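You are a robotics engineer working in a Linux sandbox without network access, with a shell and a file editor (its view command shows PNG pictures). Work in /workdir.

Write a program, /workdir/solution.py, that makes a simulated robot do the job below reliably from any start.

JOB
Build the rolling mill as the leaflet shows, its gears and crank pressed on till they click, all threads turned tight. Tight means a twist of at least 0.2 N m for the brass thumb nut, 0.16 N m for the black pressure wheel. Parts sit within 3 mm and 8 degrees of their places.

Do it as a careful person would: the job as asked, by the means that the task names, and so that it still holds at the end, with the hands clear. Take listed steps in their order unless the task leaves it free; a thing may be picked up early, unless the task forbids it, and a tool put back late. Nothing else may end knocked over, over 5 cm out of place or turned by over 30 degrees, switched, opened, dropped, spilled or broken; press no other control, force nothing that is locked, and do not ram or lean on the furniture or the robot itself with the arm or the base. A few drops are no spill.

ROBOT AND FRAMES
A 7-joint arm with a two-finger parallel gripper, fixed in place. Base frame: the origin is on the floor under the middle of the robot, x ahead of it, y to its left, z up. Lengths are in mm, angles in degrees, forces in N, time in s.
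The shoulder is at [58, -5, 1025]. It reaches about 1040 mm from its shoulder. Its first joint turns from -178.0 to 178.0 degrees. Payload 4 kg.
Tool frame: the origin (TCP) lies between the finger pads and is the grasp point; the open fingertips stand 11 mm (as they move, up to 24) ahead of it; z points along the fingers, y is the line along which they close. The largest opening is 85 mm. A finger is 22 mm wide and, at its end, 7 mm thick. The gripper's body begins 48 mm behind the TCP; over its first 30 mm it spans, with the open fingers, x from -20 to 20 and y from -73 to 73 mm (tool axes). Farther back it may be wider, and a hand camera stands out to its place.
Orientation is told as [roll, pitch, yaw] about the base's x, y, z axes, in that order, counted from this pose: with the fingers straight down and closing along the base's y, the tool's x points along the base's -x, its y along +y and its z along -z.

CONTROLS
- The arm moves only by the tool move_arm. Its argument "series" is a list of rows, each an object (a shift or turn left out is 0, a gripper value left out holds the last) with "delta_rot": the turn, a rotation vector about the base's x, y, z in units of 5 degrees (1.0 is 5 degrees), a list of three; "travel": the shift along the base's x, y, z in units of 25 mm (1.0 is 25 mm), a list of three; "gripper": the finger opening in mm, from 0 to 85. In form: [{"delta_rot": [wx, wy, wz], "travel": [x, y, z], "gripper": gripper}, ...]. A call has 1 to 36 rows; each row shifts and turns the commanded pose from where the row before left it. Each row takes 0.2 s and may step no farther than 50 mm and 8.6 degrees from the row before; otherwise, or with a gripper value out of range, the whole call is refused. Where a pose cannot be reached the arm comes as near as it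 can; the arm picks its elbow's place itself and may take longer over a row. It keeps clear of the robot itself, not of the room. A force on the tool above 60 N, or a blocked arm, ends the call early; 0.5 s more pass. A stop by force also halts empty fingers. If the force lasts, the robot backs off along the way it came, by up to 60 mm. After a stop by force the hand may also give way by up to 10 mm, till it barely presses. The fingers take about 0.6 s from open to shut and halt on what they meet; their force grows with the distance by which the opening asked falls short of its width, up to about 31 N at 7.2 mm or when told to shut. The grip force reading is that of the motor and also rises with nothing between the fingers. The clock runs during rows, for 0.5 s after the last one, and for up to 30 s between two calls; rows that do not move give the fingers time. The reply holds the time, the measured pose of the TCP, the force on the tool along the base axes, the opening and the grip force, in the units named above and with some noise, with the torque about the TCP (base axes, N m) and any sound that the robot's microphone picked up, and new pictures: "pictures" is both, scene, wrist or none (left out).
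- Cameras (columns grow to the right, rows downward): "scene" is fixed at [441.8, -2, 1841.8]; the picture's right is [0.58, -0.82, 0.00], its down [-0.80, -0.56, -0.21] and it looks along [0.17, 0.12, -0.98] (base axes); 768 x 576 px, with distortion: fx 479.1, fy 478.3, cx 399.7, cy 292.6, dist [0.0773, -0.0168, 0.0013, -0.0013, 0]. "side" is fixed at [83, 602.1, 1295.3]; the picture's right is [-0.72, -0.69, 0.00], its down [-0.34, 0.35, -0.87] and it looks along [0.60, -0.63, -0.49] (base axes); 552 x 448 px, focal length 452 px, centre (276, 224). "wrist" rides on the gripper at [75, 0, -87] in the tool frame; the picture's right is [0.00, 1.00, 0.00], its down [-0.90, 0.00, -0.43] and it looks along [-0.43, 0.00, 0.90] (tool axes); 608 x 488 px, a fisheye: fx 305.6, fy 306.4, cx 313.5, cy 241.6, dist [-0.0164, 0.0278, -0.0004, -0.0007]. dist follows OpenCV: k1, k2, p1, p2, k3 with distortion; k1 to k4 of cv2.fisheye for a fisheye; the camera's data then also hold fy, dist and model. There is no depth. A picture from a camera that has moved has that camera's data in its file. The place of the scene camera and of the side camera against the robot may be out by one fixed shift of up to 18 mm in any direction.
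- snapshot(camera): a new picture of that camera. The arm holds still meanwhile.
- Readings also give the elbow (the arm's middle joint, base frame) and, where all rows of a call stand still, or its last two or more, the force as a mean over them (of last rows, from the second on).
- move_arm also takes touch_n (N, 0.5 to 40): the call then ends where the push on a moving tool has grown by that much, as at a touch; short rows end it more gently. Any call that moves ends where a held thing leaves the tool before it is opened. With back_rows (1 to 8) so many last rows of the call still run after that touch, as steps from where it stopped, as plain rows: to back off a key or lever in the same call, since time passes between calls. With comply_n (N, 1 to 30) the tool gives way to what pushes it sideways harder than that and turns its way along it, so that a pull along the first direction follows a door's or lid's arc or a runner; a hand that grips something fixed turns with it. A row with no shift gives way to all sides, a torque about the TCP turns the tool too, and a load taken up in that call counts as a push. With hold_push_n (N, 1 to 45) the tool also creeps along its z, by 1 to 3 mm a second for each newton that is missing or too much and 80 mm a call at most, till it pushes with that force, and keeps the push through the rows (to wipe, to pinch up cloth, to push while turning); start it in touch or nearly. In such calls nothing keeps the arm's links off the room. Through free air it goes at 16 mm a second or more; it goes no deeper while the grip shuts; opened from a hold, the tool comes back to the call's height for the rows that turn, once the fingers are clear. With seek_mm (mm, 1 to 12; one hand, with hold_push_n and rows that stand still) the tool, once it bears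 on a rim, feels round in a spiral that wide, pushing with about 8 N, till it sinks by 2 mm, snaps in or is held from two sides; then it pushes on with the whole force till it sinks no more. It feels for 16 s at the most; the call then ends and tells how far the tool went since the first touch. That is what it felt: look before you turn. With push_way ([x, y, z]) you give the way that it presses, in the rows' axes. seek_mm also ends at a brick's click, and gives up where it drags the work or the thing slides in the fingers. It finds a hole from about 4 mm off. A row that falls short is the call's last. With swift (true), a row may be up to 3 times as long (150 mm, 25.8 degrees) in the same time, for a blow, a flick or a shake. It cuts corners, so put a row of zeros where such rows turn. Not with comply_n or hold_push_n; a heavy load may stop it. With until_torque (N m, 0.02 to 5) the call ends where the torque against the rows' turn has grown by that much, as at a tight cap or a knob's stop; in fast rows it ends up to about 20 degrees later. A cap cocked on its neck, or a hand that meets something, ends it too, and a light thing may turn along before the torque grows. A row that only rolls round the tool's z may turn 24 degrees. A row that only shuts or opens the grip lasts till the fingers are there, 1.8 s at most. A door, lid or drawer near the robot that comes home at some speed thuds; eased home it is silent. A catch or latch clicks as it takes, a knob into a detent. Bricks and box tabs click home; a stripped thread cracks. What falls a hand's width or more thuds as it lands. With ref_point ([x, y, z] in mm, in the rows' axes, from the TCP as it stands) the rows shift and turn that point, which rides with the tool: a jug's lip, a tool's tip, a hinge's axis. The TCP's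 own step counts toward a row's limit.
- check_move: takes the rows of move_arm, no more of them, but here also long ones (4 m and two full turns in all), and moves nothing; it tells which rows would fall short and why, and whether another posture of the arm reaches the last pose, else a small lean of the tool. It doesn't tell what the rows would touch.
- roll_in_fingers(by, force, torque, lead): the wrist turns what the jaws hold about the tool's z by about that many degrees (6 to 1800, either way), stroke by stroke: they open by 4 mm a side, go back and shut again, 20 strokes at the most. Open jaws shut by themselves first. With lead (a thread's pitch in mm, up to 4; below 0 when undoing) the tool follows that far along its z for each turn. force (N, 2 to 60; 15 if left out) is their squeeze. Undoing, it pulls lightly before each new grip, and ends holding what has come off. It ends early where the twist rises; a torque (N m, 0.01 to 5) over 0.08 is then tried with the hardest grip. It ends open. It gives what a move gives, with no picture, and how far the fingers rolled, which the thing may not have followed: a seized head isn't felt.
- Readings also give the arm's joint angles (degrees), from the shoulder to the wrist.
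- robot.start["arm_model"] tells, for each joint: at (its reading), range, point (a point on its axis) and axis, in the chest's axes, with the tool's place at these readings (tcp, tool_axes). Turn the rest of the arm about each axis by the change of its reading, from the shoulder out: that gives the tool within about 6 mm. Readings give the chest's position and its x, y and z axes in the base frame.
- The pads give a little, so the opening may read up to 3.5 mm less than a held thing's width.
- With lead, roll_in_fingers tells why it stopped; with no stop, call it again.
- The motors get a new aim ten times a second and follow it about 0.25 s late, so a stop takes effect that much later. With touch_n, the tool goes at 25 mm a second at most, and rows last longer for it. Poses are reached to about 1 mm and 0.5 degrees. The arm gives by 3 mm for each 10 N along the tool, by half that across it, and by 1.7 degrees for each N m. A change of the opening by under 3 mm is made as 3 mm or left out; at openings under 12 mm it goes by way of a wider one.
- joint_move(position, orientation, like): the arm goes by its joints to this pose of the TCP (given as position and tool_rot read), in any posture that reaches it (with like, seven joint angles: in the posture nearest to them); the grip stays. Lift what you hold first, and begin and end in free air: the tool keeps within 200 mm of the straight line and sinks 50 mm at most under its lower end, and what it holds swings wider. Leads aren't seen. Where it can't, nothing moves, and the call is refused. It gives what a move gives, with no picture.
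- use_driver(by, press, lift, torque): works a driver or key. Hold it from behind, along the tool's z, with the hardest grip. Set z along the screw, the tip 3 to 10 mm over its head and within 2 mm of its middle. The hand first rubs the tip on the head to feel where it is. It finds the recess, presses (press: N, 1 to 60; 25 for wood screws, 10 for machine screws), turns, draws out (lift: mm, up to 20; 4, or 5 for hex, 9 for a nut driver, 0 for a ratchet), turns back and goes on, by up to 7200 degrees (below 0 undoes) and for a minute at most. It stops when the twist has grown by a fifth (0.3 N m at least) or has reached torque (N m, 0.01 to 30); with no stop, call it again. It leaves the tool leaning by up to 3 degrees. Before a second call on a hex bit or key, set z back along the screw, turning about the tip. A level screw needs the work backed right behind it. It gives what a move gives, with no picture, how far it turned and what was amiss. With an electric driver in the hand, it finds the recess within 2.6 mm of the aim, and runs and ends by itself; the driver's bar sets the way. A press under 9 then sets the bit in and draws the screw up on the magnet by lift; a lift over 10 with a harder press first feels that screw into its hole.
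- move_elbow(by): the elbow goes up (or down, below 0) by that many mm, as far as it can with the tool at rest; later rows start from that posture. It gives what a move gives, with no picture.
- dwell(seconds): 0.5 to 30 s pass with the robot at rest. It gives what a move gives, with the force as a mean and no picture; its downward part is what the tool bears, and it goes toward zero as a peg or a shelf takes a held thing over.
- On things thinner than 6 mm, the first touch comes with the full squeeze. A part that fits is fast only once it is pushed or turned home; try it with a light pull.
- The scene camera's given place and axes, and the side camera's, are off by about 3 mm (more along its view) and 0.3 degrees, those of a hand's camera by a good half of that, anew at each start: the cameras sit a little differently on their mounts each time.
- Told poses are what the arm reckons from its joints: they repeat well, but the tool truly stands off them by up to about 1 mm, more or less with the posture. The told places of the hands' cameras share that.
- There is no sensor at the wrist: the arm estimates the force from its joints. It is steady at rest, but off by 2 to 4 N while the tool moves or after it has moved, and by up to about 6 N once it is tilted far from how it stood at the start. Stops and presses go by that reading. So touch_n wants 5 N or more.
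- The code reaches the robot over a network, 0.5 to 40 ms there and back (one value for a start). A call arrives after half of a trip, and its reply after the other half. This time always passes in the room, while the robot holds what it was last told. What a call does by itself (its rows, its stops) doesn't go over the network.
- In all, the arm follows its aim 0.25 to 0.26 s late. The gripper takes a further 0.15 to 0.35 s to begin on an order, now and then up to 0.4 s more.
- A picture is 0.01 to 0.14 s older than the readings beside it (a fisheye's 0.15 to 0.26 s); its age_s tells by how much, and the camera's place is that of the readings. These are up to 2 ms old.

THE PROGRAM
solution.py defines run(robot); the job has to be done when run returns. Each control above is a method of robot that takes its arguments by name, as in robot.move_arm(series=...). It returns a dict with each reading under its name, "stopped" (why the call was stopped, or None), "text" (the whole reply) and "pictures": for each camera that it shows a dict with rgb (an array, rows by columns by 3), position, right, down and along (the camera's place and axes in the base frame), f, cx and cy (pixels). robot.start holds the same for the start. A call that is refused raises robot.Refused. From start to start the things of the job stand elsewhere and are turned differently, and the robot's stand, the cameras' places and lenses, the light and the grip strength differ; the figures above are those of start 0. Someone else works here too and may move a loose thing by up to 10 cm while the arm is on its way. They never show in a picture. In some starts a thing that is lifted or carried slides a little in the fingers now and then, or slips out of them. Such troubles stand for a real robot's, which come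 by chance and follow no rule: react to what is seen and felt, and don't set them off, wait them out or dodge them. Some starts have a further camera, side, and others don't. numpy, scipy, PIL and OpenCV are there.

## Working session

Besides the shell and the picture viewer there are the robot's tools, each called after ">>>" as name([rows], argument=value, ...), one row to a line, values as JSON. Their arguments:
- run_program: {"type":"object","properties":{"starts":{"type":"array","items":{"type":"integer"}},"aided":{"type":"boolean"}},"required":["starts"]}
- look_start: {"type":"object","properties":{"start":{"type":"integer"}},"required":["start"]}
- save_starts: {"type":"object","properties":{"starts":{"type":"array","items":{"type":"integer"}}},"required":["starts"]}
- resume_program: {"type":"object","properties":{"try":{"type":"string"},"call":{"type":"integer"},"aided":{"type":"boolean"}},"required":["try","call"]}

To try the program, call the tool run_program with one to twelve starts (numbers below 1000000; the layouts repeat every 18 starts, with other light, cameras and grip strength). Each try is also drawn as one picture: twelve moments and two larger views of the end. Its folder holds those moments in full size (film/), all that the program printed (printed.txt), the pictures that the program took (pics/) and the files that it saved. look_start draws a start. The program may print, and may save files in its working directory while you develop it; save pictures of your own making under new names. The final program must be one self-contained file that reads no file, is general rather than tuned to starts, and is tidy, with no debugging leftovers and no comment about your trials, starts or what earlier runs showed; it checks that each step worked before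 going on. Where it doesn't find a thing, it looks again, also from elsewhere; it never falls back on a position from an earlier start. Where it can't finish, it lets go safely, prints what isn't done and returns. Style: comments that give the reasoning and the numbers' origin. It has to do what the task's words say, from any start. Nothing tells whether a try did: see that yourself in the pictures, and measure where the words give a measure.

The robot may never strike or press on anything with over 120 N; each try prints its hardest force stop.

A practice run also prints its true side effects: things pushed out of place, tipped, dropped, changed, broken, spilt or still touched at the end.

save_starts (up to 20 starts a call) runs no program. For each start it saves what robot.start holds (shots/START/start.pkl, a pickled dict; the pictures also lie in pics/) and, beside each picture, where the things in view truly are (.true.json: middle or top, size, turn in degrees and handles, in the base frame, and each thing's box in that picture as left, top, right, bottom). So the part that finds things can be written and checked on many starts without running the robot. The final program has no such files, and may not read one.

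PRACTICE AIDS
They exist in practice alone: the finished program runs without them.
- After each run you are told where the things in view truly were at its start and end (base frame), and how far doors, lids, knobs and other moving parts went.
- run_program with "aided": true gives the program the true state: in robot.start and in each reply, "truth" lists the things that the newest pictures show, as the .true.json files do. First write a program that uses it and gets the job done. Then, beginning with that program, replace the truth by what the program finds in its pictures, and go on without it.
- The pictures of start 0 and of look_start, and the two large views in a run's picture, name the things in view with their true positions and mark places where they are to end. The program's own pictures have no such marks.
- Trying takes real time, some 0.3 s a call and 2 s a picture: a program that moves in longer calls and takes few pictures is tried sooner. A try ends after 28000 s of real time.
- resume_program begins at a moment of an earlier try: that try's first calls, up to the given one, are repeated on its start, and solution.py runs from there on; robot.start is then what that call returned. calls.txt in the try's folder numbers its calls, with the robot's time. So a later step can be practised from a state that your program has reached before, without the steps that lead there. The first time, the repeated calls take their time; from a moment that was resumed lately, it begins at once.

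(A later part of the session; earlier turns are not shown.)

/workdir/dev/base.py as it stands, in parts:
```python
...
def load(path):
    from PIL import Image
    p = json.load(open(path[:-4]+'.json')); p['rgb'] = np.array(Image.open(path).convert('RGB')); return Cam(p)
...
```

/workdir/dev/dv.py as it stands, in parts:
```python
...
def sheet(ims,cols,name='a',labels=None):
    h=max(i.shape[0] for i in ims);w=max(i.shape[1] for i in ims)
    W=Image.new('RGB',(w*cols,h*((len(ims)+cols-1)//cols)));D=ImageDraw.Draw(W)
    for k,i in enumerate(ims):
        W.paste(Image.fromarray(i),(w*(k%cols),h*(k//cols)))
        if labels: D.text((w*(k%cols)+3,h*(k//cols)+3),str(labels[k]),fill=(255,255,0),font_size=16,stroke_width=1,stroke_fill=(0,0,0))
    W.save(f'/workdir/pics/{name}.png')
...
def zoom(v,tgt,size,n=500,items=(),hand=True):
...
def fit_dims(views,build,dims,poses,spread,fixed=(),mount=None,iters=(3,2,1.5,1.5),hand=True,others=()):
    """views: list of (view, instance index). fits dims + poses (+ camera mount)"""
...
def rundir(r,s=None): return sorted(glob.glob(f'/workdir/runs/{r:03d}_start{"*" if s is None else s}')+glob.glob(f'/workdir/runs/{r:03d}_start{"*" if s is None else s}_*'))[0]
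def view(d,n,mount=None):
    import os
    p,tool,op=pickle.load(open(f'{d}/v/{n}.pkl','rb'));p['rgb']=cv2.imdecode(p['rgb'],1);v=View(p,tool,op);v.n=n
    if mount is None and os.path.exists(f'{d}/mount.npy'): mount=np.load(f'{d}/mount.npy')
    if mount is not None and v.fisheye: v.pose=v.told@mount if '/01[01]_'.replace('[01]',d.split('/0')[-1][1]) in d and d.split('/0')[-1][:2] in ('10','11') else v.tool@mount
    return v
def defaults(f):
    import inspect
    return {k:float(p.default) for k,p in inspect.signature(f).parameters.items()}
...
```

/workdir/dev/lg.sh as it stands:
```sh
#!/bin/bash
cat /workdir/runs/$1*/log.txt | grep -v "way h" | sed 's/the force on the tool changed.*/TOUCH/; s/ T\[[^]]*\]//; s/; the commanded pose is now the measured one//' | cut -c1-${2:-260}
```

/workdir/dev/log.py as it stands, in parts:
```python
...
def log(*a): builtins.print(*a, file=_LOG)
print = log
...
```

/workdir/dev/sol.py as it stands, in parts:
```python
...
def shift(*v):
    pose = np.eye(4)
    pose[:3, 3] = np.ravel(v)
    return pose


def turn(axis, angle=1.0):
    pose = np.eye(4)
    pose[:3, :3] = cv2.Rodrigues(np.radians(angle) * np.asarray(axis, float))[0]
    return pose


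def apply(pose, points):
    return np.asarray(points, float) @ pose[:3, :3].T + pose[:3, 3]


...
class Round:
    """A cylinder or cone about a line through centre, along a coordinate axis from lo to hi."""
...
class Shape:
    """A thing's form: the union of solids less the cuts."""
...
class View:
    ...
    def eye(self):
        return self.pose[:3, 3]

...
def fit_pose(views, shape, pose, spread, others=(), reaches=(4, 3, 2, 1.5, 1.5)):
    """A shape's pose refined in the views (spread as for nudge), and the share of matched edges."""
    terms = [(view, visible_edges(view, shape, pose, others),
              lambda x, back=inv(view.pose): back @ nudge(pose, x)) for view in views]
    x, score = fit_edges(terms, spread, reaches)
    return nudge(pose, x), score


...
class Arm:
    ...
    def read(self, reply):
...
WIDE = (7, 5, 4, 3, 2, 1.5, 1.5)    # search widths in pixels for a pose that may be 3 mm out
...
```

```bash
cd /workdir; dev/lg.sh 019_start3 200 | grep -E "TROUBLE|ROUTE|left|thud|ROOM|turns|rise"; dev/lg.sh 019_start3 300 | tail -52
```

```text
mill [581.11 238.75 739.18] rise 1.253768403312506 missing []
ROUTE lower bearing 5.1 True w 15 [ 0.    0.   34.97] [ 0.  0. -1.] gripcost 0.59
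  #25 t98 move n10 pic p[577.9 342.2 914.4] F[-0.2 0.3 -0.4] o0.0 g31.2 j[5 56 -4 76 17] stopped in row 4: the held thing left the tool
TROUBLE a move ended early: stopped in row 4: the held thing left the tool
ROUTE lower bearing 5.2 True w 15 [ 0.    0.   34.97] [ 0.  0. -1.] gripcost 0.59
ROUTE lower bearing 5.3 True w 15 [ 0.    0.   34.97] [ 0.  0. -1.] gripcost 0.59
ROUTE long roller 4.5 True w 34 [ -0.     0.   -15.38] [0. 0. 1.] gripcost 0.00
ROUTE spacer 5.1 True w 15 [ 0.    0.   43.47] [ 0.  0. -1.] gripcost 0.08
ROUTE spacer 5.2 True w 15 [ 0.    0.   43.47] [ 0.  0. -1.] gripcost 0.08
ROUTE short roller 4.5 True w 34 [ -0.     0.   -15.38] [0. 0. 1.] gripcost 0.00
ROUTE upper bearing 5.3 True w 15 [ 0.    0.   34.47] [ 0.  0. -1.] gripcost 0.41
   left -3.0 [-0.29 -1.23 -3.  ]
ROUTE upper bearing 8.7 True w 15 [ -0.   -11.4   36.94] [ 0.    0.42 -0.91] gripcost 0.69
ROUTE steel table 5.3 True w 44 [ 0.   21.   23.14] [ 0.  0. -1.] gripcost 0.51
ROUTE steel table 13.1 False w 43.8 [-16.82   0.    25.05] [ 0.64  0.   -0.77] gripcost 1.00
ROUTE steel table 5.1 True w 44 [ 0.   21.   23.14] [ 0.  0. -1.] gripcost 0.51
ROUTE top plate 5.8 True w 26 [ 0.92  1.59 34.95] [-0.04 -0.08 -1.  ] gripcost 1.48
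ROUTE thumb nut 4.0 True w 24.4 [ 0.    0.   25.13] [ 0.  0. -1.] gripcost 0.02
  #165 t392 move n12 pic p[526.1 223.5 923.0] F[1.0 -0.3 -1.3] o0.0 g22.8 j[-5 82 4 64 -1] heard: thud | stopped in row 8: the held thing left the tool
TROUBLE a move ended early: stopped in row 8: the held thing left the tool
ROUTE thumb nut 4.0 True w 24.4 [ 0.    0.   25.13] [ 0.  0. -1.] gripcost 0.02
   turns 5.95 the twist at the wrist rose to the torque asked for
ROUTE thumb nut 12.7 False w 24.4 [-15.89   0.     5.2 ] [0.98 0.   0.17] gripcost 0.00
  #192 t616 move n22 p[561.5 181.0 914.8] F[0.8 0.5 0.3] o0.0 g25.1 j[22 85 -22 61 -93] heard: thud | stopped in row 8: the held thing left the tool
TROUBLE a move ended early: stopped in row 8: the held thing left the tool
ROUTE thumb nut 6.0 True w 24.4 [-7.06  0.   27.39] [ 0.34  0.   -0.94] gripcost 0.65
   left -2.0 [-1.4   5.64 -2.  ]
   turns 9.5 
  view 77
   audit []
   found thumb nut [ 47.46 -82.55   8.  ] [0. 0. 1.] 1.46 0
ROUTE thumb nut 6.0 True w 24.4 [-7.06  0.   27.39] [ 0.34  0.   -0.94] gripcost 0.65
  #196 t627 move n9 pic g=40.4 p[528.1 119.4 827.0] F[0.3 0.4 0.8] o40.4 g0.1 j[-17 114 -8 17 44] 
  view 78
seen [-0.28 -0.36  0.  ] [0.] 0.35 0.9596491228070175 1.0
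   TRUE-est mill [ 1.76 -0.11  3.82] yaw -26 tilt 45 est tilt 0
   audit []
  #197 t629 move n6 p[550.3 141.2 786.1] F[-0.0 1.3 0.3] o40.4 g0.1 j[-16 111 -7 13 42] 
  #198 t631 move n2 touch_n=8 p[550.8 141.2 766.3] F[0.2 1.4 1.1] o40.4 g0.1 j[-16 112 -7 10 43] 
  #199 t632 move n4 pic g=0.0 p[550.8 141.3 766.3] F[0.1 1.4 1.0] o26.4 g38.2 j[-16 112 -7 10 43] 
  view 79
hand [ 1.6   0.09 -3.18] [-0.05 -0.06 -0.02] ray -3.52 perp -0.47 y 0.09 0.33
   TRUE-est tool [ 1.83  0.96 -3.39] yaw -25 tilt 44 est tilt 0
  #200 t634 move n3 p[550.5 141.3 796.3] F[-0.6 1.0 -0.2] o26.4 g37.7 j[-16 111 -7 14 42] 
  #201 t637 move n12 pic p[627.9 231.5 914.4] F[-0.4 2.4 0.2] o26.4 g37.4 j[7 87 -2 38 -6] 
  view 80
frame [0.56 0.88 0.  ] 0.54
hand [ 1.18 -0.34 -1.42] [ 0.17 -3.78  0.08] ray -1.84 perp 0.17 y -0.34 0.39
   TRUE-est tool [ 1.32  0.4  -3.46] yaw -23 tilt 43 est tilt 0
  #202 t638 move n3 p[628.5 232.0 908.4] F[-0.9 2.0 -0.0] o26.4 g37.6 j[7 88 -2 37 -6] 
   TRUE-est tool [ 1.91  0.98 -4.31] yaw -23 tilt 43 est tilt 0
  #203 t639 move n3 touch_n=7 p[629.4 232.1 902.1] F[-0.7 1.2 1.5] o26.4 g37.3 j[7 88 -3 36 -6] stopped in row 2: TOUCH
   short 7.3
  #204 t644 move n5 hold_push_n=8 seek_mm=3 push_way=[-0.0 -0.0 -1.0] p[631.8 236.9 892.8] F[-0.6 1.0 6.8] o26.4 g37.9 j[7 89 -2 33 -6] the tool went since the first touch: [2.3, 4.7, -9.0] | stopped in row 5: it sank and bears again, or is held from two sides
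   left -2.0 [-1.4   5.64 -2.  ]
  #205 t646 move n3 g=30.4 p[631.8 236.8 892.8] F[-0.2 1.1 1.5] o30.4 g0.0 j[7 89 -2 33 -6] 
  #206 t647 move n3 p[631.4 236.8 933.1] F[-1.1 2.0 -0.3] o30.4 g0.0 j[7 86 -2 39 -7] 
  #207 t649 move n8 pic g=85.0 p[576.7 210.2 982.4] F[0.4 1.3 -0.9] o85.2 g0.1 j[4 73 -2 69 2] 
  view 81
INSPECT thumb nut 0.7083333333333334 [0.78 0.87 0.33] [-0.] 0.16
   TRUE-est mill [-0.45  5.65  2.32] yaw -23 tilt 43 est tilt 0
  #208 t651 move n6 g=38.0 p[635.9 233.5 915.0] F[0.1 1.4 -1.7] o37.6 g0.1 j[4 56 -3 76 2] 
  #209 t653 move n2 touch_n=8 p[635.7 233.4 895.6] F[-0.1 0.2 -1.2] o37.6 g0.1 j[4 58 -3 73 2] 
  #210 t716 roll by=1800 lead=1.25 torque=0.28 p[635.6 233.8 897.3] F[1.1 -0.3 -0.2] o39.6 g0.1 j[36 59 -29 76 -164] fingers rolled: 900.0 | strokes: 6
  #211 t788 roll by=1800 lead=1.25 torque=0.28 p[636.3 233.9 899.1] F[0.6 1.1 -0.6] o37.6 g0.0 j[35 60 -28 75 -164] fingers rolled: 900.0 | strokes: 6
  #212 t860 roll by=1620.0 lead=1.25 torque=0.28 p[635.4 233.5 900.1] F[0.4 0.2 -0.2] o37.6 g0.1 j[34 61 -28 74 -164] fingers rolled: 900.0 | strokes: 6
  #213 t919 roll by=720.0 lead=1.25 torque=0.28 p[635.6 233.2 901.3] F[0.5 0.5 -0.0] o37.6 g0.0 j[34 60 -28 75 -164] fingers rolled: 720.0 | strokes: 5
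   turns 9.5 
  #214 t923 move n17 p[635.5 232.5 940.7] F[1.2 0.8 -1.3] o37.6 g0.1 j[6 55 -6 77 -45] 
FAILED Traceback (most recent call last):
  File "solution.py", line 1631, in run
    if not any(t.kind is kind and not t.loose and norm((b.bench.mill @ seat - t.pose)[:3, 3]) < 10 for t in b.bench.things): b.mount(kind, seat)
                                                                                                                             ~~~~~~~^^^^^^^^^^^^
  File "solution.py", line 1557, in mount
    self.tighten(thing, seat)
    ~~~~~~~~~~~~^^^^^^^^^^^^^
  File "solution.py", line 1500, in tighten
    raise Trouble(f"the {thing.kind.name} did not come tight")
<run_path>.Trouble: the thumb nut did not come tight
```

```bash
cd /workdir; dev/lg.sh 019_start9 200 | grep -E "TROUBLE|ROUTE|left|thud|ROOM|turns|rise|found upper|== ck"; dev/lg.sh 019_start9 300 | tail -12
```

```text
   found upper bearing [-100.57   18.05   10.  ] [0. 0. 1.] 1.65 1.48
   found upper bearing [-177.22 -149.54   10.  ] [0. 0. 1.] 1.64 1.54
mill [616.89 132.48 738.68] rise -0.42735123541933717 missing []
== ck 18 start real 111s cpu 17s
== ck 18 lower bearing real 129s cpu 35s
ROUTE lower bearing 5.2 True w 15 [ 0.    0.   34.97] [ 0.  0. -1.] gripcost 0.59
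== ck 29 lower bearing real 186s cpu 35s
ROUTE lower bearing 5.3 True w 15 [ 0.    0.   34.97] [ 0.  0. -1.] gripcost 0.59
== ck 40 long roller real 232s cpu 36s
ROUTE long roller 4.4 True w 34 [ -0.     0.   -15.38] [0. 0. 1.] gripcost 0.00
== ck 51 spacer real 275s cpu 36s
ROUTE spacer 5.2 True w 15 [ 0.    0.   43.47] [ 0.  0. -1.] gripcost 0.08
== ck 62 spacer real 317s cpu 37s
ROUTE spacer 11.6 False w 28.8 [14.9   0.   39.31] [-0.5   0.   -0.87] gripcost 0.45
== ck 71 spacer real 347s cpu 38s
ROUTE spacer 5.1 True w 15 [ 0.    0.   43.47] [ 0.  0. -1.] gripcost 0.08
== ck 82 short roller real 391s cpu 38s
ROUTE short roller 4.4 True w 34 [ -0.     0.   -15.38] [0. 0. 1.] gripcost 0.00
== ck 93 upper bearing real 431s cpu 39s
ROUTE upper bearing 5.3 True w 15 [ 0.    0.   34.47] [ 0.  0. -1.] gripcost 0.41
TROUBLE the fingers missed the upper bearing
== ck 98 upper bearing real 447s cpu 40s
   found upper bearing [-119.81 -190.62   10.  ] [0. 0. 1.] 1.71 0
ROUTE upper bearing 5.3 True w 15 [ 0.    0.   34.47] [ 0.  0. -1.] gripcost 0.41
== ck 111 upper bearing real 497s cpu 41s
ROUTE upper bearing 7.5 True w 15 [ 0.   13.99 36.72] [-0.   -0.5  -0.87] gripcost 0.71
TROUBLE the upper bearing is not where it was
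== ck 113 upper bearing real 506s cpu 41s
   found upper bearing [-100.48   17.88   10.  ] [0. 0. 1.] 1.5 0
ROUTE upper bearing 7.5 True w 15 [ -0.   -13.99  36.72] [ 0.    0.5  -0.87] gripcost 0.71
TROUBLE the upper bearing is not where it was
== ck 117 upper bearing real 525s cpu 42s
   found upper bearing [-100.7    18.48   10.  ] [0. 0. 1.] 1.5 0
ROUTE upper bearing 7.7 True w 15 [ -0.   -11.4   36.94] [ 0.    0.42 -0.91] gripcost 0.69
TROUBLE the upper bearing is not where it was
== ck 121 upper bearing real 542s cpu 43s
   found upper bearing [-100.82   18.3    10.  ] [0. 0. 1.] 1.52 0
ROUTE upper bearing 7.7 True w 15 [ 0.   11.4  36.94] [-0.   -0.42 -0.91] gripcost 0.69
TROUBLE the upper bearing is not where it was
== ck 125 upper bearing real 560s cpu 43s
   found upper bearing [-100.6    18.51   10.  ] [0. 0. 1.] 1.5 0
ROUTE upper bearing 7.9 True w 15 [ 0.   16.9  36.64] [-0.   -0.57 -0.82] gripcost 0.78
TROUBLE the upper bearing is not where it was
== ck 129 upper bearing real 575s cpu 44s
   found upper bearing [-100.72   18.51   10.  ] [0. 0. 1.] 1.49 0
ROUTE upper bearing 8.0 True w 15 [ -0.   -16.9   36.64] [ 0.    0.57 -0.82] gripcost 0.78
TROUBLE the upper bearing is not where it was
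== ck 133 upper bearing real 591s cpu 45s
   found upper bearing [-100.68   18.44   10.  ] [0. 0. 1.] 1.51 0
ROUTE upper bearing 9.5 True w 15 [ -0.   -13.99  36.72] [ 0.    0.5  -0.87] gripcost 0.71
TROUBLE the upper bearing is not where it was
== ck 137 upper bearing real 607s cpu 46s
   found upper bearing [-100.38   17.52   10.  ] [0. 0. 1.] 1.48 0
ROUTE upper bearing 9.5 True w 15 [ 0.   13.99 36.72] [-0.   -0.5  -0.87] gripcost 0.71
TROUBLE the upper bearing is not where it was
== ck 141 upper bearing real 627s cpu 46s
   found upper bearing [-100.86   18.42   10.  ] [0. 0. 1.] 1.56 0
ROUTE upper bearing 9.6 True w 15 [ -0.   -11.4   36.94] [ 0.    0.42 -0.91] gripcost 0.69
TROUBLE the upper bearing is not where it was
== ck 145 upper bearing real 643s cpu 47s
   found upper bearing [-100.33   17.79   10.  ] [0. 0. 1.] 1.5 0
ROUTE upper bearing 9.8 True w 15 [ 0.   11.4  36.94] [-0.   -0.42 -0.91] gripcost 0.69
TROUBLE the upper bearing is not where it was
== ck 149 upper bearing real 657s cpu 48s
   found upper bearing [-100.6    17.72   10.  ] [0. 0. 1.] 1.51 0
ROUTE upper bearing 9.9 True w 15 [ -0.   -16.9   36.64] [ 0.    0.57 -0.82] gripcost 0.78
TROUBLE the upper bearing is not where it was
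== ck 153 upper bearing real 672s cpu 49s
   found upper bearing [-100.56   17.92   10.  ] [0. 0. 1.] 1.47 0
ROUTE upper bearing 9.9 True w 15 [ 0.   16.9  36.64] [-0.   -0.57 -0.82] gripcost 0.78
TROUBLE the upper bearing is not where it was
   TRUE-est mill [0.63 0.45 1.32] yaw 0 tilt 180 est tilt 0
   audit []
TROUBLE the upper bearing is not where it was
  #157 t388 move n3 p[505.2 116.7 905.5] F[1.2 1.5 -1.0] o30.8 g0.1 j[17 70 10 90 39] 
FAILED Traceback (most recent call last):
  File "solution.py", line 1631, in run
    if not any(t.kind is kind and not t.loose and norm((b.bench.mill @ seat - t.pose)[:3, 3]) < 10 for t in b.bench.things): b.mount(kind, seat)
                                                                                                                             ~~~~~~~^^^^^^^^^^^^
  File "solution.py", line 1560, in mount
    raise Trouble(f"the {kind.name} could not be brought to its place")
<run_path>.Trouble: the upper bearing could not be brought to its place
```

```bash
cd /workdir; dev/lg.sh 019_start3 260 | grep -v "^  view" | grep -v "audit \[\]" | sed -n '/== ck 18 lower/,/== ck 4[0-9]/p;/== ck 1[5-6][0-9] thumb/,/#197/p' | cut -c1-240
```

```text
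== ck 159 thumb nut real 694s cpu 53s
ROUTE thumb nut 4.0 True w 24.4 [ 0.    0.   25.13] [ 0.  0. -1.] gripcost 0.02
  #160 t384 move n9 pic g=40.4 p[455.5 87.7 824.5] F[0.8 0.0 -1.9] o40.8 g0.0 j[-2 112 1 37 1] 
seen [-0.14  0.04  0.  ] [0.] 0.93 0.9061943007631478 1.0
   TRUE-est mill [0.8  1.07 0.82] yaw 1 tilt 0 est tilt 0
  #161 t386 move n5 p[527.1 106.9 784.6] F[0.5 1.4 -2.1] o40.8 g0.0 j[-1 99 1 39 1] 
  #162 t387 move n2 touch_n=8 p[527.3 107.2 763.9] F[-0.2 0.4 -0.4] o40.8 g0.0 j[-1 99 2 36 1] 
  #163 t389 move n4 pic g=0.0 p[527.3 107.2 763.9] F[-0.2 0.4 -0.4] o24.8 g38.1 j[-1 99 2 36 1] 
hand [-0.28 -0.1  -0.72] [-0.06 -0.35 -0.  ] ray -0.42 perp -0.65 y -0.10 0.76
   TRUE-est tool [ 0.36  0.12 -0.82] yaw 1 tilt 0 est tilt 0
  #164 t390 move n3 p[527.0 106.8 794.2] F[-0.6 0.9 -2.5] o24.8 g37.8 j[-1 99 1 40 1] 
  #165 t392 move n12 pic p[526.1 223.5 923.0] F[1.0 -0.3 -1.3] o0.0 g22.8 j[-5 82 4 64 -1] heard: thud | stopped in row 8: the held thing left the tool
TROUBLE a move ended early: stopped in row 8: the held thing left the tool
  #166 t393 move n3 p[526.3 223.6 963.3] F[0.1 0.2 -2.2] o0.0 g22.7 j[-6 78 3 70 0] 
== ck 166 thumb nut real 716s cpu 54s
  #167 t395 move n6 pic g=85.0 p[538.7 199.9 953.8] F[-0.1 0.6 -0.1] o85.2 g0.2 j[-4 85 3 61 -2] 
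  #168 t397 move n8 pic g=85.0 p[401.9 192.6 954.6] F[1.1 0.7 -2.0] o85.2 g0.1 j[-8 109 2 52 -2] 
   found thumb nut [  92.5  -123.31   12.19] [-1.  0.  0.] 1.3 0
ROUTE thumb nut 4.0 True w 24.4 [ 0.    0.   25.13] [ 0.  0. -1.] gripcost 0.02
  #169 t400 move n8 pic g=40.4 p[354.1 261.4 824.5] F[1.2 0.9 -1.6] o40.4 g0.0 j[-11 114 10 36 -4] 
seen [-0.12 -0.57  0.  ] [0.] 0.94 0.9281930547380812 1.0
   TRUE-est mill [0.49 1.07 0.82] yaw -35 tilt 0 est tilt 0
  #170 t402 move n5 p[404.7 315.2 783.6] F[1.2 0.0 -1.4] o40.4 g0.0 j[-10 101 11 38 -5] 
  #171 t404 move n2 touch_n=8 p[404.8 313.9 764.4] F[1.0 -0.4 -0.8] o40.4 g0.1 j[-9 102 11 35 -5] 
  #172 t406 move n4 pic g=0.0 p[405.2 314.4 764.6] F[0.9 -0.3 -1.0] o24.4 g38.4 j[-9 102 11 35 -5] 
hand [-0.95 -0.18 -0.39] [ 0.  -0.1  0. ] ray 0.23 perp -1.00 y -0.18 0.65
   TRUE-est tool [ 0.42  0.16 -0.62] yaw -35 tilt 0 est tilt 0
  #173 t407 move n3 p[404.7 314.6 794.4] F[0.4 0.4 -1.7] o24.4 g37.9 j[-10 101 10 39 -5] 
  #174 t410 move n12 pic p[526.2 243.3 912.7] F[0.6 -0.5 -1.6] o24.4 g37.5 j[-8 81 5 63 -1] 
frame [-0.1  -0.08  0.  ] 0.52
hand [-0.39  0.01  0.48] [-0.03 -0.04 -0.  ] ray 0.62 perp -0.04 y 0.01 0.56
   TRUE-est tool [-0.09  0.66 -0.52] yaw -35 tilt 0 est tilt 0
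  #175 t411 move n3 p[525.4 243.4 906.3] F[0.8 -0.3 -1.2] o24.4 g37.2 j[-7 82 5 62 -1] 
   TRUE-est tool [ 1.06  0.28 -0.91] yaw -35 tilt 0 est tilt 0
  #176 t412 move n3 touch_n=7 p[526.4 243.1 893.1] F[2.2 0.1 0.6] o24.4 g38.2 j[-7 83 5 60 -1] 
   short 0.2
  #177 t414 move n3 g=30.4 p[526.1 243.0 892.7] F[0.9 0.4 0.5] o30.4 g0.0 j[-7 83 5 60 -1] 
  #178 t415 move n3 p[526.1 243.1 932.7] F[0.4 1.0 -0.3] o30.4 g0.0 j[-8 80 5 66 -1] 
  #179 t417 move n7 pic g=85.0 p[470.2 213.7 982.1] F[0.5 -0.2 -0.0] o84.8 g0.0 j[-8 93 4 61 -3] 
INSPECT thumb nut 1.0 [ 0.23 -0.15  2.67] [-0.] 0.73
   TRUE-est mill [ 0.75 -0.05  0.32] yaw -35 tilt 0 est tilt 0
  #180 t419 move n6 g=38.0 p[526.5 243.8 915.7] F[1.5 0.8 -0.8] o37.9 g0.1 j[-7 81 5 64 -4] 
  #181 t420 move n2 touch_n=8 p[526.5 243.3 895.6] F[0.4 0.2 -0.7] o37.9 g0.1 j[-7 82 5 60 -4] 
  #182 t485 roll by=1800 lead=1.25 torque=0.28 p[526.8 243.5 893.9] F[0.7 -0.7 0.6] o37.6 g0.0 j[45 84 -32 67 -175] fingers rolled: 920.0 | strokes: 6
  #183 t556 roll by=1800 lead=1.25 torque=0.28 p[526.9 243.4 893.4] F[1.2 1.1 -0.6] o37.6 g0.0 j[44 85 -31 65 -176] fingers rolled: 900.0 | strokes: 6
  #184 t596 roll by=1600.0 lead=1.25 torque=0.28 p[526.8 243.2 892.9] F[0.6 1.7 -1.4] o36.8 g0.1 j[29 85 -20 61 -125] fingers rolled: 322.0 | strokes: 4 | stopped: the twist at the wrist rose to the torque asked for
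   turns 5.95 the twist at the wrist rose to the torque asked for
  #185 t600 move n14 p[527.5 243.3 940.9] F[1.4 0.9 -1.3] o36.8 g0.2 j[5 80 -3 66 -38] 
  #186 t602 move n11 pic g=85.0 p[470.2 214.7 974.3] F[0.1 1.2 -0.1] o85.2 g0.0 j[-5 94 2 60 -1] 
INSPECT thumb nut 1.0 [ 0.12 -0.09  2.29] [-0.] 0.66
   TRUE-est mill [ 0.8  -0.01  0.82] yaw 25 tilt 0 est tilt 0
== ck 186 thumb nut real 924s cpu 56s
ROUTE thumb nut 12.7 False w 24.4 [-15.89   0.     5.2 ] [0.98 0.   0.17] gripcost 0.00
  #187 t608 move n23 pic g=40.4 p[578.6 122.3 828.0] F[0.2 0.8 -1.2] o40.8 g0.0 j[24 94 -33 47 -100] 
seen [2.53 4.47 0.  ] [-0.77] 0.5 0.8694676700111482 1.0
   TRUE-est mill [-0.26 -0.87  1.63] yaw -1 tilt 90 est tilt 90
  #188 t610 move n5 p[560.7 88.3 793.8] F[1.0 0.8 -0.8] o40.8 g0.3 j[21 100 -36 41 -94] 
  #189 t612 move n2 touch_n=8 p[560.3 87.7 767.3] F[0.6 0.1 -1.3] o40.8 g0.0 j[19 101 -38 36 -91] 
  #190 t613 move n4 pic g=0.0 p[560.3 87.6 767.1] F[0.6 0.2 -1.2] o24.8 g37.7 j[19 101 -38 36 -91] 
hand [-0.22 -0.19 -1.02] [0.01 0.59 0.07] ray -0.70 perp -0.77 y -0.19 0.65
   TRUE-est tool [ 0.06 -0.36 -0.85] yaw -22 tilt 90 est tilt 90
  #191 t614 move n3 p[560.2 87.8 797.1] F[0.4 1.8 -2.5] o24.8 g37.8 j[21 100 -36 40 -94] 
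  #192 t616 move n22 p[561.5 181.0 914.8] F[0.8 0.5 0.3] o0.0 g25.1 j[22 85 -22 61 -93] heard: thud | stopped in row 8: the held thing left the tool
TROUBLE a move ended early: stopped in row 8: the held thing left the tool
  #193 t618 move n3 p[561.5 180.5 954.9] F[-0.4 1.3 -2.0] o0.0 g25.6 j[22 81 -21 67 -95] 
== ck 193 thumb nut real 943s cpu 57s
  #194 t622 move n19 pic g=85.0 p[572.3 161.3 954.6] F[-1.1 -0.1 0.7] o84.8 g0.1 j[-2 81 1 62 0] 
  #195 t624 move n8 pic g=85.0 p[433.7 157.2 953.7] F[-0.1 1.6 -0.9] o84.8 g0.2 j[-4 107 2 53 -2] 
   found thumb nut [ 47.46 -82.55   8.  ] [0. 0. 1.] 1.46 0
ROUTE thumb nut 6.0 True w 24.4 [-7.06  0.   27.39] [ 0.34  0.   -0.94] gripcost 0.65
  #196 t627 move n9 pic g=40.4 p[528.1 119.4 827.0] F[0.3 0.4 0.8] o40.4 g0.1 j[-17 114 -8 17 44] 
seen [-0.28 -0.36  0.  ] [0.] 0.35 0.9596491228070175 1.0
   TRUE-est mill [ 1.76 -0.11  3.82] yaw -26 tilt 45 est tilt 0
  #197 t629 move n6 p[550.3 141.2 786.1] F[-0.0 1.3 0.3] o40.4 g0.1 j[-16 111 -7 13 42] 
```

```bash
cd /workdir; dev/lg.sh 019_start9 260 | sed -n '/== ck 111/,/== ck 117/p' | cut -c1-240;  dev/lg.sh 019_start3 260 | grep -E "^hand|TRUE-est tool|ROUTE" | cut -c1-120 | head -120
```

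```text
== ck 111 upper bearing real 497s cpu 41s
ROUTE upper bearing 7.5 True w 15 [ 0.   13.99 36.72] [-0.   -0.5  -0.87] gripcost 0.71
  #112 t269 move n14 pic g=31.0 p[505.6 119.7 865.5] F[-0.1 0.7 -2.5] o30.8 g0.2 j[20 75 5 81 40] 
  view 49
seen [0. 0. 0.] [0.] 0.0 None None
   TRUE-est mill [0.59 0.18 1.32] yaw 1 tilt 180 est tilt 0
   audit []
TROUBLE the upper bearing is not where it was
  #113 t270 move n3 p[506.2 119.5 906.0] F[0.5 1.4 -1.3] o30.8 g0.0 j[20 73 6 86 41] 
== ck 113 upper bearing real 506s cpu 41s
  #114 t274 move n15 pic g=85.0 p[568.7 194.3 953.2] F[0.3 2.8 0.0] o85.1 g0.0 j[24 80 -15 64 12] 
  view 50
   audit []
  #115 t276 move n8 pic g=85.0 p[431.3 188.6 953.2] F[-1.2 0.6 -1.1] o85.1 g0.0 j[25 106 -9 54 9] 
  view 51
   audit []
   found upper bearing [-100.48   17.88   10.  ] [0. 0. 1.] 1.5 0
ROUTE upper bearing 7.5 True w 15 [ -0.   -13.99  36.72] [ 0.    0.5  -0.87] gripcost 0.71
  #116 t279 move n13 pic g=31.0 p[506.7 118.0 865.6] F[1.4 0.2 -0.0] o31.6 g0.1 j[19 76 6 80 40] 
  view 52
seen [0. 0. 0.] [0.] 0.0 None None
   TRUE-est mill [0.54 0.49 1.32] yaw 0 tilt 180 est tilt 0
   audit []
TROUBLE the upper bearing is not where it was
  #117 t281 move n3 p[506.4 118.4 905.3] F[0.7 -1.6 -0.5] o31.6 g0.1 j[20 73 6 85 42] 
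== ck 117 upper bearing real 525s cpu 42s
ROUTE lower bearing 5.1 True w 15 [ 0.    0.   34.97] [ 0.  0. -1.] gripcost 0.59
hand [-0.42  0.08  1.32] [-0.19 -2.06 -0.01] ray 1.33 perp 0.37 y 0.08 0.79
ROUTE lower bearing 5.2 True w 15 [ 0.    0.   34.97] [ 0.  0. -1.] gripcost 0.59
hand [ 0.33 -0.07 -1.74] [-0.12 -3.56 -0.04] ray -1.64 perp -0.68 y -0.07 0.62
hand [-0.46  0.15  1.33] [-0.03  1.04  0.04] ray 1.37 perp 0.35 y 0.15 0.81
ROUTE lower bearing 5.3 True w 15 [ 0.    0.   34.97] [ 0.  0. -1.] gripcost 0.59
hand [-1.4   0.08  1.57] [ 0.   -3.04  0.02] ray 2.08 perp -0.31 y 0.08 0.67
hand [ 1.01 -0.06 -1.33] [ 0.02  0.75 -0.02] ray -1.67 perp 0.12 y -0.06 0.7
ROUTE long roller 4.5 True w 34 [ -0.     0.   -15.38] [0. 0. 1.] gripcost 0.00
hand [ 2.46  0.06 -4.99] [-0.01 -1.58  0.48] ray -5.55 perp -0.33 y 0.06 0.41
hand [-0.23  0.1   0.15] [-0.01 -0.18  0.18] ray 0.25 perp -0.13 y 0.10 0.39
ROUTE spacer 5.1 True w 15 [ 0.    0.   43.47] [ 0.  0. -1.] gripcost 0.08
hand [-2.52 -0.23  3.18] [ 0.05  0.11 -0.05] ray 4.04 perp -0.38 y -0.23 0.74
hand [ 2.07 -0.4  -1.82] [ 0.02  3.29 -0.03] ray -2.65 perp 0.73 y -0.40 0.77
ROUTE spacer 5.2 True w 15 [ 0.    0.   43.47] [ 0.  0. -1.] gripcost 0.08
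hand [-0.05  0.15 -0.67] [ 0.23 -2.11 -0.04] ray -0.54 perp -0.41 y 0.15 0.6
hand [-1.89 -0.39  5.71] [-0.07  3.82 -0.01] ray 5.81 perp 1.53 y -0.39 0.69
ROUTE short roller 4.5 True w 34 [ -0.     0.   -15.38] [0. 0. 1.] gripcost 0.00
hand [ 0.15 -0.13 -0.52] [-0.   -1.67  0.23] ray -0.52 perp -0.16 y -0.13 0.39
hand [0.09 0.13 0.03] [-0.    0.21  0.12] ray -0.02 perp 0.10 y 0.13 0.44
ROUTE upper bearing 5.3 True w 15 [ 0.    0.   34.47] [ 0.  0. -1.] gripcost 0.41
hand [-1.31  0.19  2.04] [ 0.01 -2.4   0.01] ray 2.42 perp 0.03 y 0.19 0.78
hand [ 1.32 -0.26 -1.3 ] [ 0.03  1.61 -0.  ] ray -1.81 perp 0.39 y -0.26 0.68
ROUTE upper bearing 8.7 True w 15 [ -0.   -11.4   36.94] [ 0.    0.42 -0.91] gripcost 0.69
hand [-1.39 -0.   -0.89] [-0.05 -1.39 -0.02] ray -0.01 perp -1.65 y -0.00 0.78
   TRUE-est tool [-0.28  0.03 -0.68] yaw 0 tilt 180 est tilt 0
hand [-0.88 -0.46  3.61] [ 0.05 -0.61 -0.06] ray 3.51 perp 1.21 y -0.46 0.79
   TRUE-est tool [-0.29 -0.07 -0.74] yaw 1 tilt 180 est tilt 0
   TRUE-est tool [ 0.08  0.23 -0.17] yaw 1 tilt 180 est tilt 0
ROUTE steel table 5.3 True w 44 [ 0.   21.   23.14] [ 0.  0. -1.] gripcost 0.51
hand [ 0.5  -0.06 -1.13] [-0.05 -0.52  0.06] ray -1.23 perp -0.05 y -0.06 0.84
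   TRUE-est tool [ 1.1   0.17 -0.86] yaw 0 tilt 0 est tilt 0
hand [-0.07 -0.03  1.51] [-0.03 -1.56 -0.13] ray 1.39 perp 0.61 y -0.03 0.82
   TRUE-est tool [1.34 0.62 0.17] yaw 0 tilt 3 est tilt 0
   TRUE-est tool [0.99 0.69 0.46] yaw 0 tilt 3 est tilt 0
ROUTE steel table 13.1 False w 43.8 [-16.82   0.    25.05] [ 0.64  0.   -0.77] gripcost 1.00
hand [ 0.87 -0.11 -1.74] [-0.28 -0.53 -0.05] ray -1.93 perp -0.22 y -0.11 0.6
   TRUE-est tool [ 0.33  0.16 -1.05] yaw 1 tilt 0 est tilt 0
ROUTE steel table 5.1 True w 44 [ 0.   21.   23.14] [ 0.  0. -1.] gripcost 0.51
hand [-0.45 -0.29 -0.46] [ 0.05 -0.71  0.06] ray -0.05 perp -0.64 y -0.29 0.96
   TRUE-est tool [ 0.86  0.17 -0.62] yaw 0 tilt 0 est tilt 0
hand [ 0.7  0.  -1.2] [-0.2   0.24  0.17] ray -1.36 perp -0.29 y 0.00 0.93
   TRUE-est tool [ 0.34  0.07 -0.79] yaw 0 tilt 0 est tilt 0
   TRUE-est tool [ 0.62 -0.21 -0.79] yaw 0 tilt 0 est tilt 0
ROUTE top plate 5.8 True w 26 [ 0.92  1.59 34.95] [-0.04 -0.08 -1.  ] gripcost 1.48
hand [-0.02 -0.13 -0.78] [ 0.06  0.09 -0.01] ray -0.63 perp -0.47 y -0.13 0.65
   TRUE-est tool [ 0.99  0.43 -0.63] yaw 0 tilt 0 est tilt 0
hand [-0.04 -0.18  0.08] [-0.16  0.05  0.08] ray 0.09 perp 0.01 y -0.18 0.62
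   TRUE-est tool [ 0.92 -0.08 -0.54] yaw 0 tilt 0 est tilt 0
   TRUE-est tool [ 1.05  0.05 -0.94] yaw 0 tilt 0 est tilt 0
ROUTE thumb nut 4.0 True w 24.4 [ 0.    0.   25.13] [ 0.  0. -1.] gripcost 0.02
hand [-0.28 -0.1  -0.72] [-0.06 -0.35 -0.  ] ray -0.42 perp -0.65 y -0.10 0.76
   TRUE-est tool [ 0.36  0.12 -0.82] yaw 1 tilt 0 est tilt 0
ROUTE thumb nut 4.0 True w 24.4 [ 0.    0.   25.13] [ 0.  0. -1.] gripcost 0.02
hand [-0.95 -0.18 -0.39] [ 0.  -0.1  0. ] ray 0.23 perp -1.00 y -0.18 0.65
   TRUE-est tool [ 0.42  0.16 -0.62] yaw -35 tilt 0 est tilt 0
hand [-0.39  0.01  0.48] [-0.03 -0.04 -0.  ] ray 0.62 perp -0.04 y 0.01 0.56
   TRUE-est tool [-0.09  0.66 -0.52] yaw -35 tilt 0 est tilt 0
   TRUE-est tool [ 1.06  0.28 -0.91] yaw -35 tilt 0 est tilt 0
ROUTE thumb nut 12.7 False w 24.4 [-15.89   0.     5.2 ] [0.98 0.   0.17] gripcost 0.00
hand [-0.22 -0.19 -1.02] [0.01 0.59 0.07] ray -0.70 perp -0.77 y -0.19 0.65
   TRUE-est tool [ 0.06 -0.36 -0.85] yaw -22 tilt 90 est tilt 90
ROUTE thumb nut 6.0 True w 24.4 [-7.06  0.   27.39] [ 0.34  0.   -0.94] gripcost 0.65
hand [ 1.6   0.09 -3.18] [-0.05 -0.06 -0.02] ray -3.52 perp -0.47 y 0.09 0.33
   TRUE-est tool [ 1.83  0.96 -3.39] yaw -25 tilt 44 est tilt 0
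hand [ 1.18 -0.34 -1.42] [ 0.17 -3.78  0.08] ray -1.84 perp 0.17 y -0.34 0.39
   TRUE-est tool [ 1.32  0.4  -3.46] yaw -23 tilt 43 est tilt 0
   TRUE-est tool [ 1.91  0.98 -4.31] yaw -23 tilt 43 est tilt 0
```

```bash
cd /workdir; dev/lg.sh 019_start3 260 | grep -v "audit \[\]" | sed -n '/== ck 1[0-9] lower/,/#34 /p' | cut -c1-240; dev/lg.sh 019_start3 260 | grep -E "found|view 7[0-9]" | head -40; cd dev; python - <<'E'
from dv import *
d=rundir(19,3)
c=pickle.load(open(d+'/ck193.pkl','rb'));M=c['mill']
p=apply(M,[48,-82,10])
ims=[zoom(view(d,n),p,120,400) for n in (72,73,76,77,78)]+[view(d,79).rgb[:400,100:500],view(d,80).rgb[:400,100:500],zoom(view(d,81),apply(M,[42,35,130]),100,400)]
sheet(ims,4)
E
```

```text
== ck 19 lower bearing real 144s cpu 38s
ROUTE lower bearing 5.1 True w 15 [ 0.    0.   34.97] [ 0.  0. -1.] gripcost 0.59
  #20 t91 move n13 pic g=31.0 p[576.0 370.6 834.5] F[0.8 0.6 -0.9] o30.8 g0.0 j[5 58 -5 68 19] 
  view 15
seen [-0.16 -0.91  0.  ] [-1.36] 0.63 0.9776632302405498 1.0
   audit [('spacer', np.float64(0.66))]
  #21 t93 move n5 p[598.0 398.7 788.4] F[-0.9 1.5 -1.2] o30.8 g0.0 j[6 48 -5 69 16] 
  #22 t94 move n2 touch_n=8 p[598.4 398.5 773.5] F[-2.0 0.8 -0.3] o30.8 g0.0 j[5 48 -5 67 16] 
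  #23 t96 move n4 pic g=0.0 p[598.5 398.7 774.8] F[-1.7 1.1 -0.3] o14.8 g37.7 j[5 48 -5 68 16] 
  view 16
hand [-0.42  0.08  1.32] [-0.19 -2.06 -0.01] ray 1.33 perp 0.37 y 0.08 0.79
  #24 t97 move n3 p[598.7 398.1 804.4] F[-0.6 1.1 -1.7] o14.8 g37.6 j[5 47 -5 71 16] 
  #25 t98 move n10 pic p[577.9 342.2 914.4] F[-0.2 0.3 -0.4] o0.0 g31.2 j[5 56 -4 76 17] stopped in row 4: the held thing left the tool
TROUBLE a move ended early: stopped in row 4: the held thing left the tool
  #26 t100 move n3 p[577.8 342.1 954.6] F[-0.4 0.8 0.2] o0.0 g30.9 j[5 51 -4 82 17] 
== ck 26 lower bearing real 183s cpu 38s
  #27 t102 move n7 pic g=85.0 p[593.9 310.7 954.1] F[-0.2 0.0 -0.3] o85.2 g0.1 j[9 61 -6 72 4] 
  view 17
  #28 t104 move n8 pic g=85.0 p[459.3 304.4 953.8] F[-0.2 -1.0 -0.7] o85.2 g0.1 j[6 89 -4 59 3] 
  view 18
   found lower bearing [-93.45 111.87  10.  ] [0. 0. 1.] 1.56 0
ROUTE lower bearing 5.2 True w 15 [ 0.    0.   34.97] [ 0.  0. -1.] gripcost 0.59
  #29 t107 move n11 pic g=31.0 p[581.1 310.6 833.9] F[0.8 0.4 -0.2] o31.6 g0.2 j[-3 66 2 62 48] 
  view 19
seen [ 0.03 -0.3   0.  ] [0.43] 0.66 0.9666666666666667 1.0
  #30 t109 move n9 p[594.0 383.5 789.0] F[-0.5 1.1 -0.8] o31.6 g0.0 j[-3 52 3 66 43] 
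  #31 t111 move n2 touch_n=8 p[594.0 383.7 774.0] F[-0.1 0.9 -0.5] o31.6 g0.0 j[-3 52 3 65 44] 
  #32 t112 move n4 pic g=0.0 p[594.1 383.6 774.2] F[0.1 0.8 -0.5] o15.1 g37.9 j[-3 52 3 65 44] 
  view 20
hand [ 0.33 -0.07 -1.74] [-0.12 -3.56 -0.04] ray -1.64 perp -0.68 y -0.07 0.62
  #33 t114 move n3 p[594.3 383.7 804.6] F[-0.3 1.0 -1.9] o15.1 g37.9 j[-3 51 3 68 44] 
  #34 t116 move n11 pic p[551.4 268.5 897.3] F[-0.1 -0.2 -2.1] o15.1 g38.0 j[5 74 -4 65 19] 
   found top plate [158.61  90.84  18.  ] [0. 0. 1.] 1.81 0
   found steel table [ 146.13 -164.41    5.  ] [0. 0. 1.] 1.8 1.04
   found thumb nut [  54.88 -131.74    8.  ] [0. 0. 1.] 1.68 0.86
   found steel table [445.11 -25.65   5.  ] [0. 0. 1.] 1.66 1.03
   found lower bearing [-114.93   69.72   10.  ] [0. 0. 1.] 1.64 1.15
   found upper bearing [-117.77   15.67   10.  ] [0. 0. 1.] 1.64 1.44
   found spacer [-227.58  -99.97   17.5 ] [0. 0. 1.] 1.64 0.59
   found centre gear [ 303.46 -157.84   19.35] [0. 0. 1.] 1.64 1.1
   found upper bearing [ -20.27 -148.73   10.  ] [0. 0. 1.] 1.63 1.44
   found pressure wheel [ 36.93 129.48  22.2 ] [0. 0. 1.] 1.61 1.01
   found pressure wheel [377.46 206.97  22.2 ] [0. 0. 1.] 1.58 1.18
   found lower bearing [-101.28  126.16   10.  ] [0. 0. 1.] 1.57 1.07
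   found crank [ 418.25 -163.11   22.  ] [0. 0. 1.] 1.55 0
   found black gear [229.4  -39.21  22.2 ] [0. 0. 1.] 1.55 1.14
   found brass gear [180.13 -49.58  22.2 ] [0. 0. 1.] 1.49 0.6
   found thumb nut [-178.58  -70.46    8.  ] [0. 0. 1.] 1.46 0.53
   found spacer [-25.74 105.65  17.5 ] [0. 0. 1.] 1.43 1.2
   found short roller [-276.58   79.93   22.  ] [0. 0. 1.] 1.38 0.6
   found long roller [-247.54   15.07   17.  ] [0. 0. 1.] 1.29 0
   found lower bearing [-93.45 111.87  10.  ] [0. 0. 1.] 1.56 0
   found thumb nut [  92.5  -123.31   12.19] [-1.  0.  0.] 1.3 0
  view 70
  view 71
  view 72
  view 73
  view 74
  view 75
  view 76
  view 77
   found thumb nut [ 47.46 -82.55   8.  ] [0. 0. 1.] 1.46 0
  view 78
  view 79
```

View /workdir/pics/a.png

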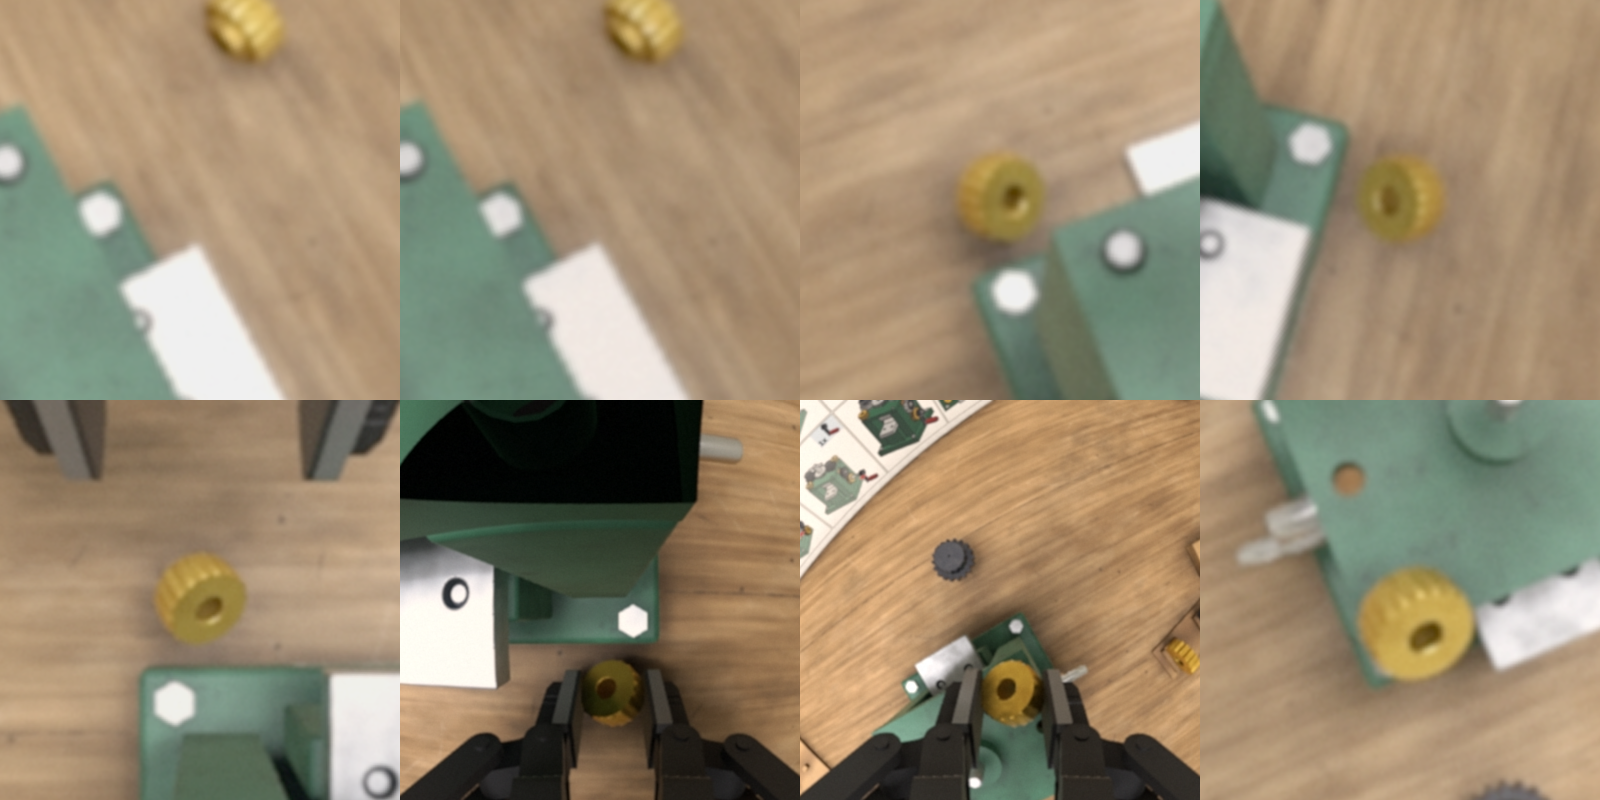

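```bash
cd /workdir/dev; python - <<'E'
from dv import *
d=rundir(19,3)
c=pickle.load(open(d+'/ck186.pkl','rb'));M=c['mill']
P=[p for n,p,l in c['things'] if n=='thumb nut' and l][0]
P=shift(2.53,4.47,0)@P
def nut(r=7.2,h=5.,H=16.,R=12.2): return Shape([Round(Z,0,h,r),Round(Z,h,H,R)],[Round(Z,0,H,4)])
vs=[view(d,n) for n in (72,73,74,75)]
ims=[]
best=None
for f in (np.eye(4),shift(0,0,16)@turn(X,180)):
    p,s=fit_pose(vs,nut(),P@f,[3,3,3,5,5,5],reaches=WIDE);print(s)
    if best is None or s>best[1]: best=p,s
dims,poses,_=fit_dims([(v,0) for v in vs[2:]],nut,defaults(nut),[best[0]],[1,1,1,1,1,1])
p=poses[0];m=apply(p,[0,0,8])
ims=[zoom(v,m,50,400) for v in vs[2:]]+[zoom(v,m,50,400,[(nut(**dims),p)]) for v in vs[2:]]
d=rundir(19,0)
import re
L=open(d+'/log.txt').read()
for key in ('ROUTE centre gear 16.6','ROUTE pressure wheel 6.5','ROUTE brass gear','ROUTE crank 9.9'):
    ns=[int(x) for x in re.findall(r'view (\d+)',L[L.index(key):])[:2]]
    v=view(d,ns[1]); m=apply(v.tool,[0,0,20]);print(ns)
    ims+=[zoom(view(d,ns[0]),m,90,400),zoom(v,m,80,400)]
sheet(ims,4)
E
```

```text
0.3045395612716675
0.6003516912460327
r=7.37(±0.6), h=4.72(±0.4), H=16.30(±0.4), R=12.33 | score 0.69 rms 0.36
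  pose [565.68  97.49 752.57] yaw 62.08 [-0.47 -0.88 -0.01]
[85, 86]
[80, 81]
[91, 92]
[101, 102]
```

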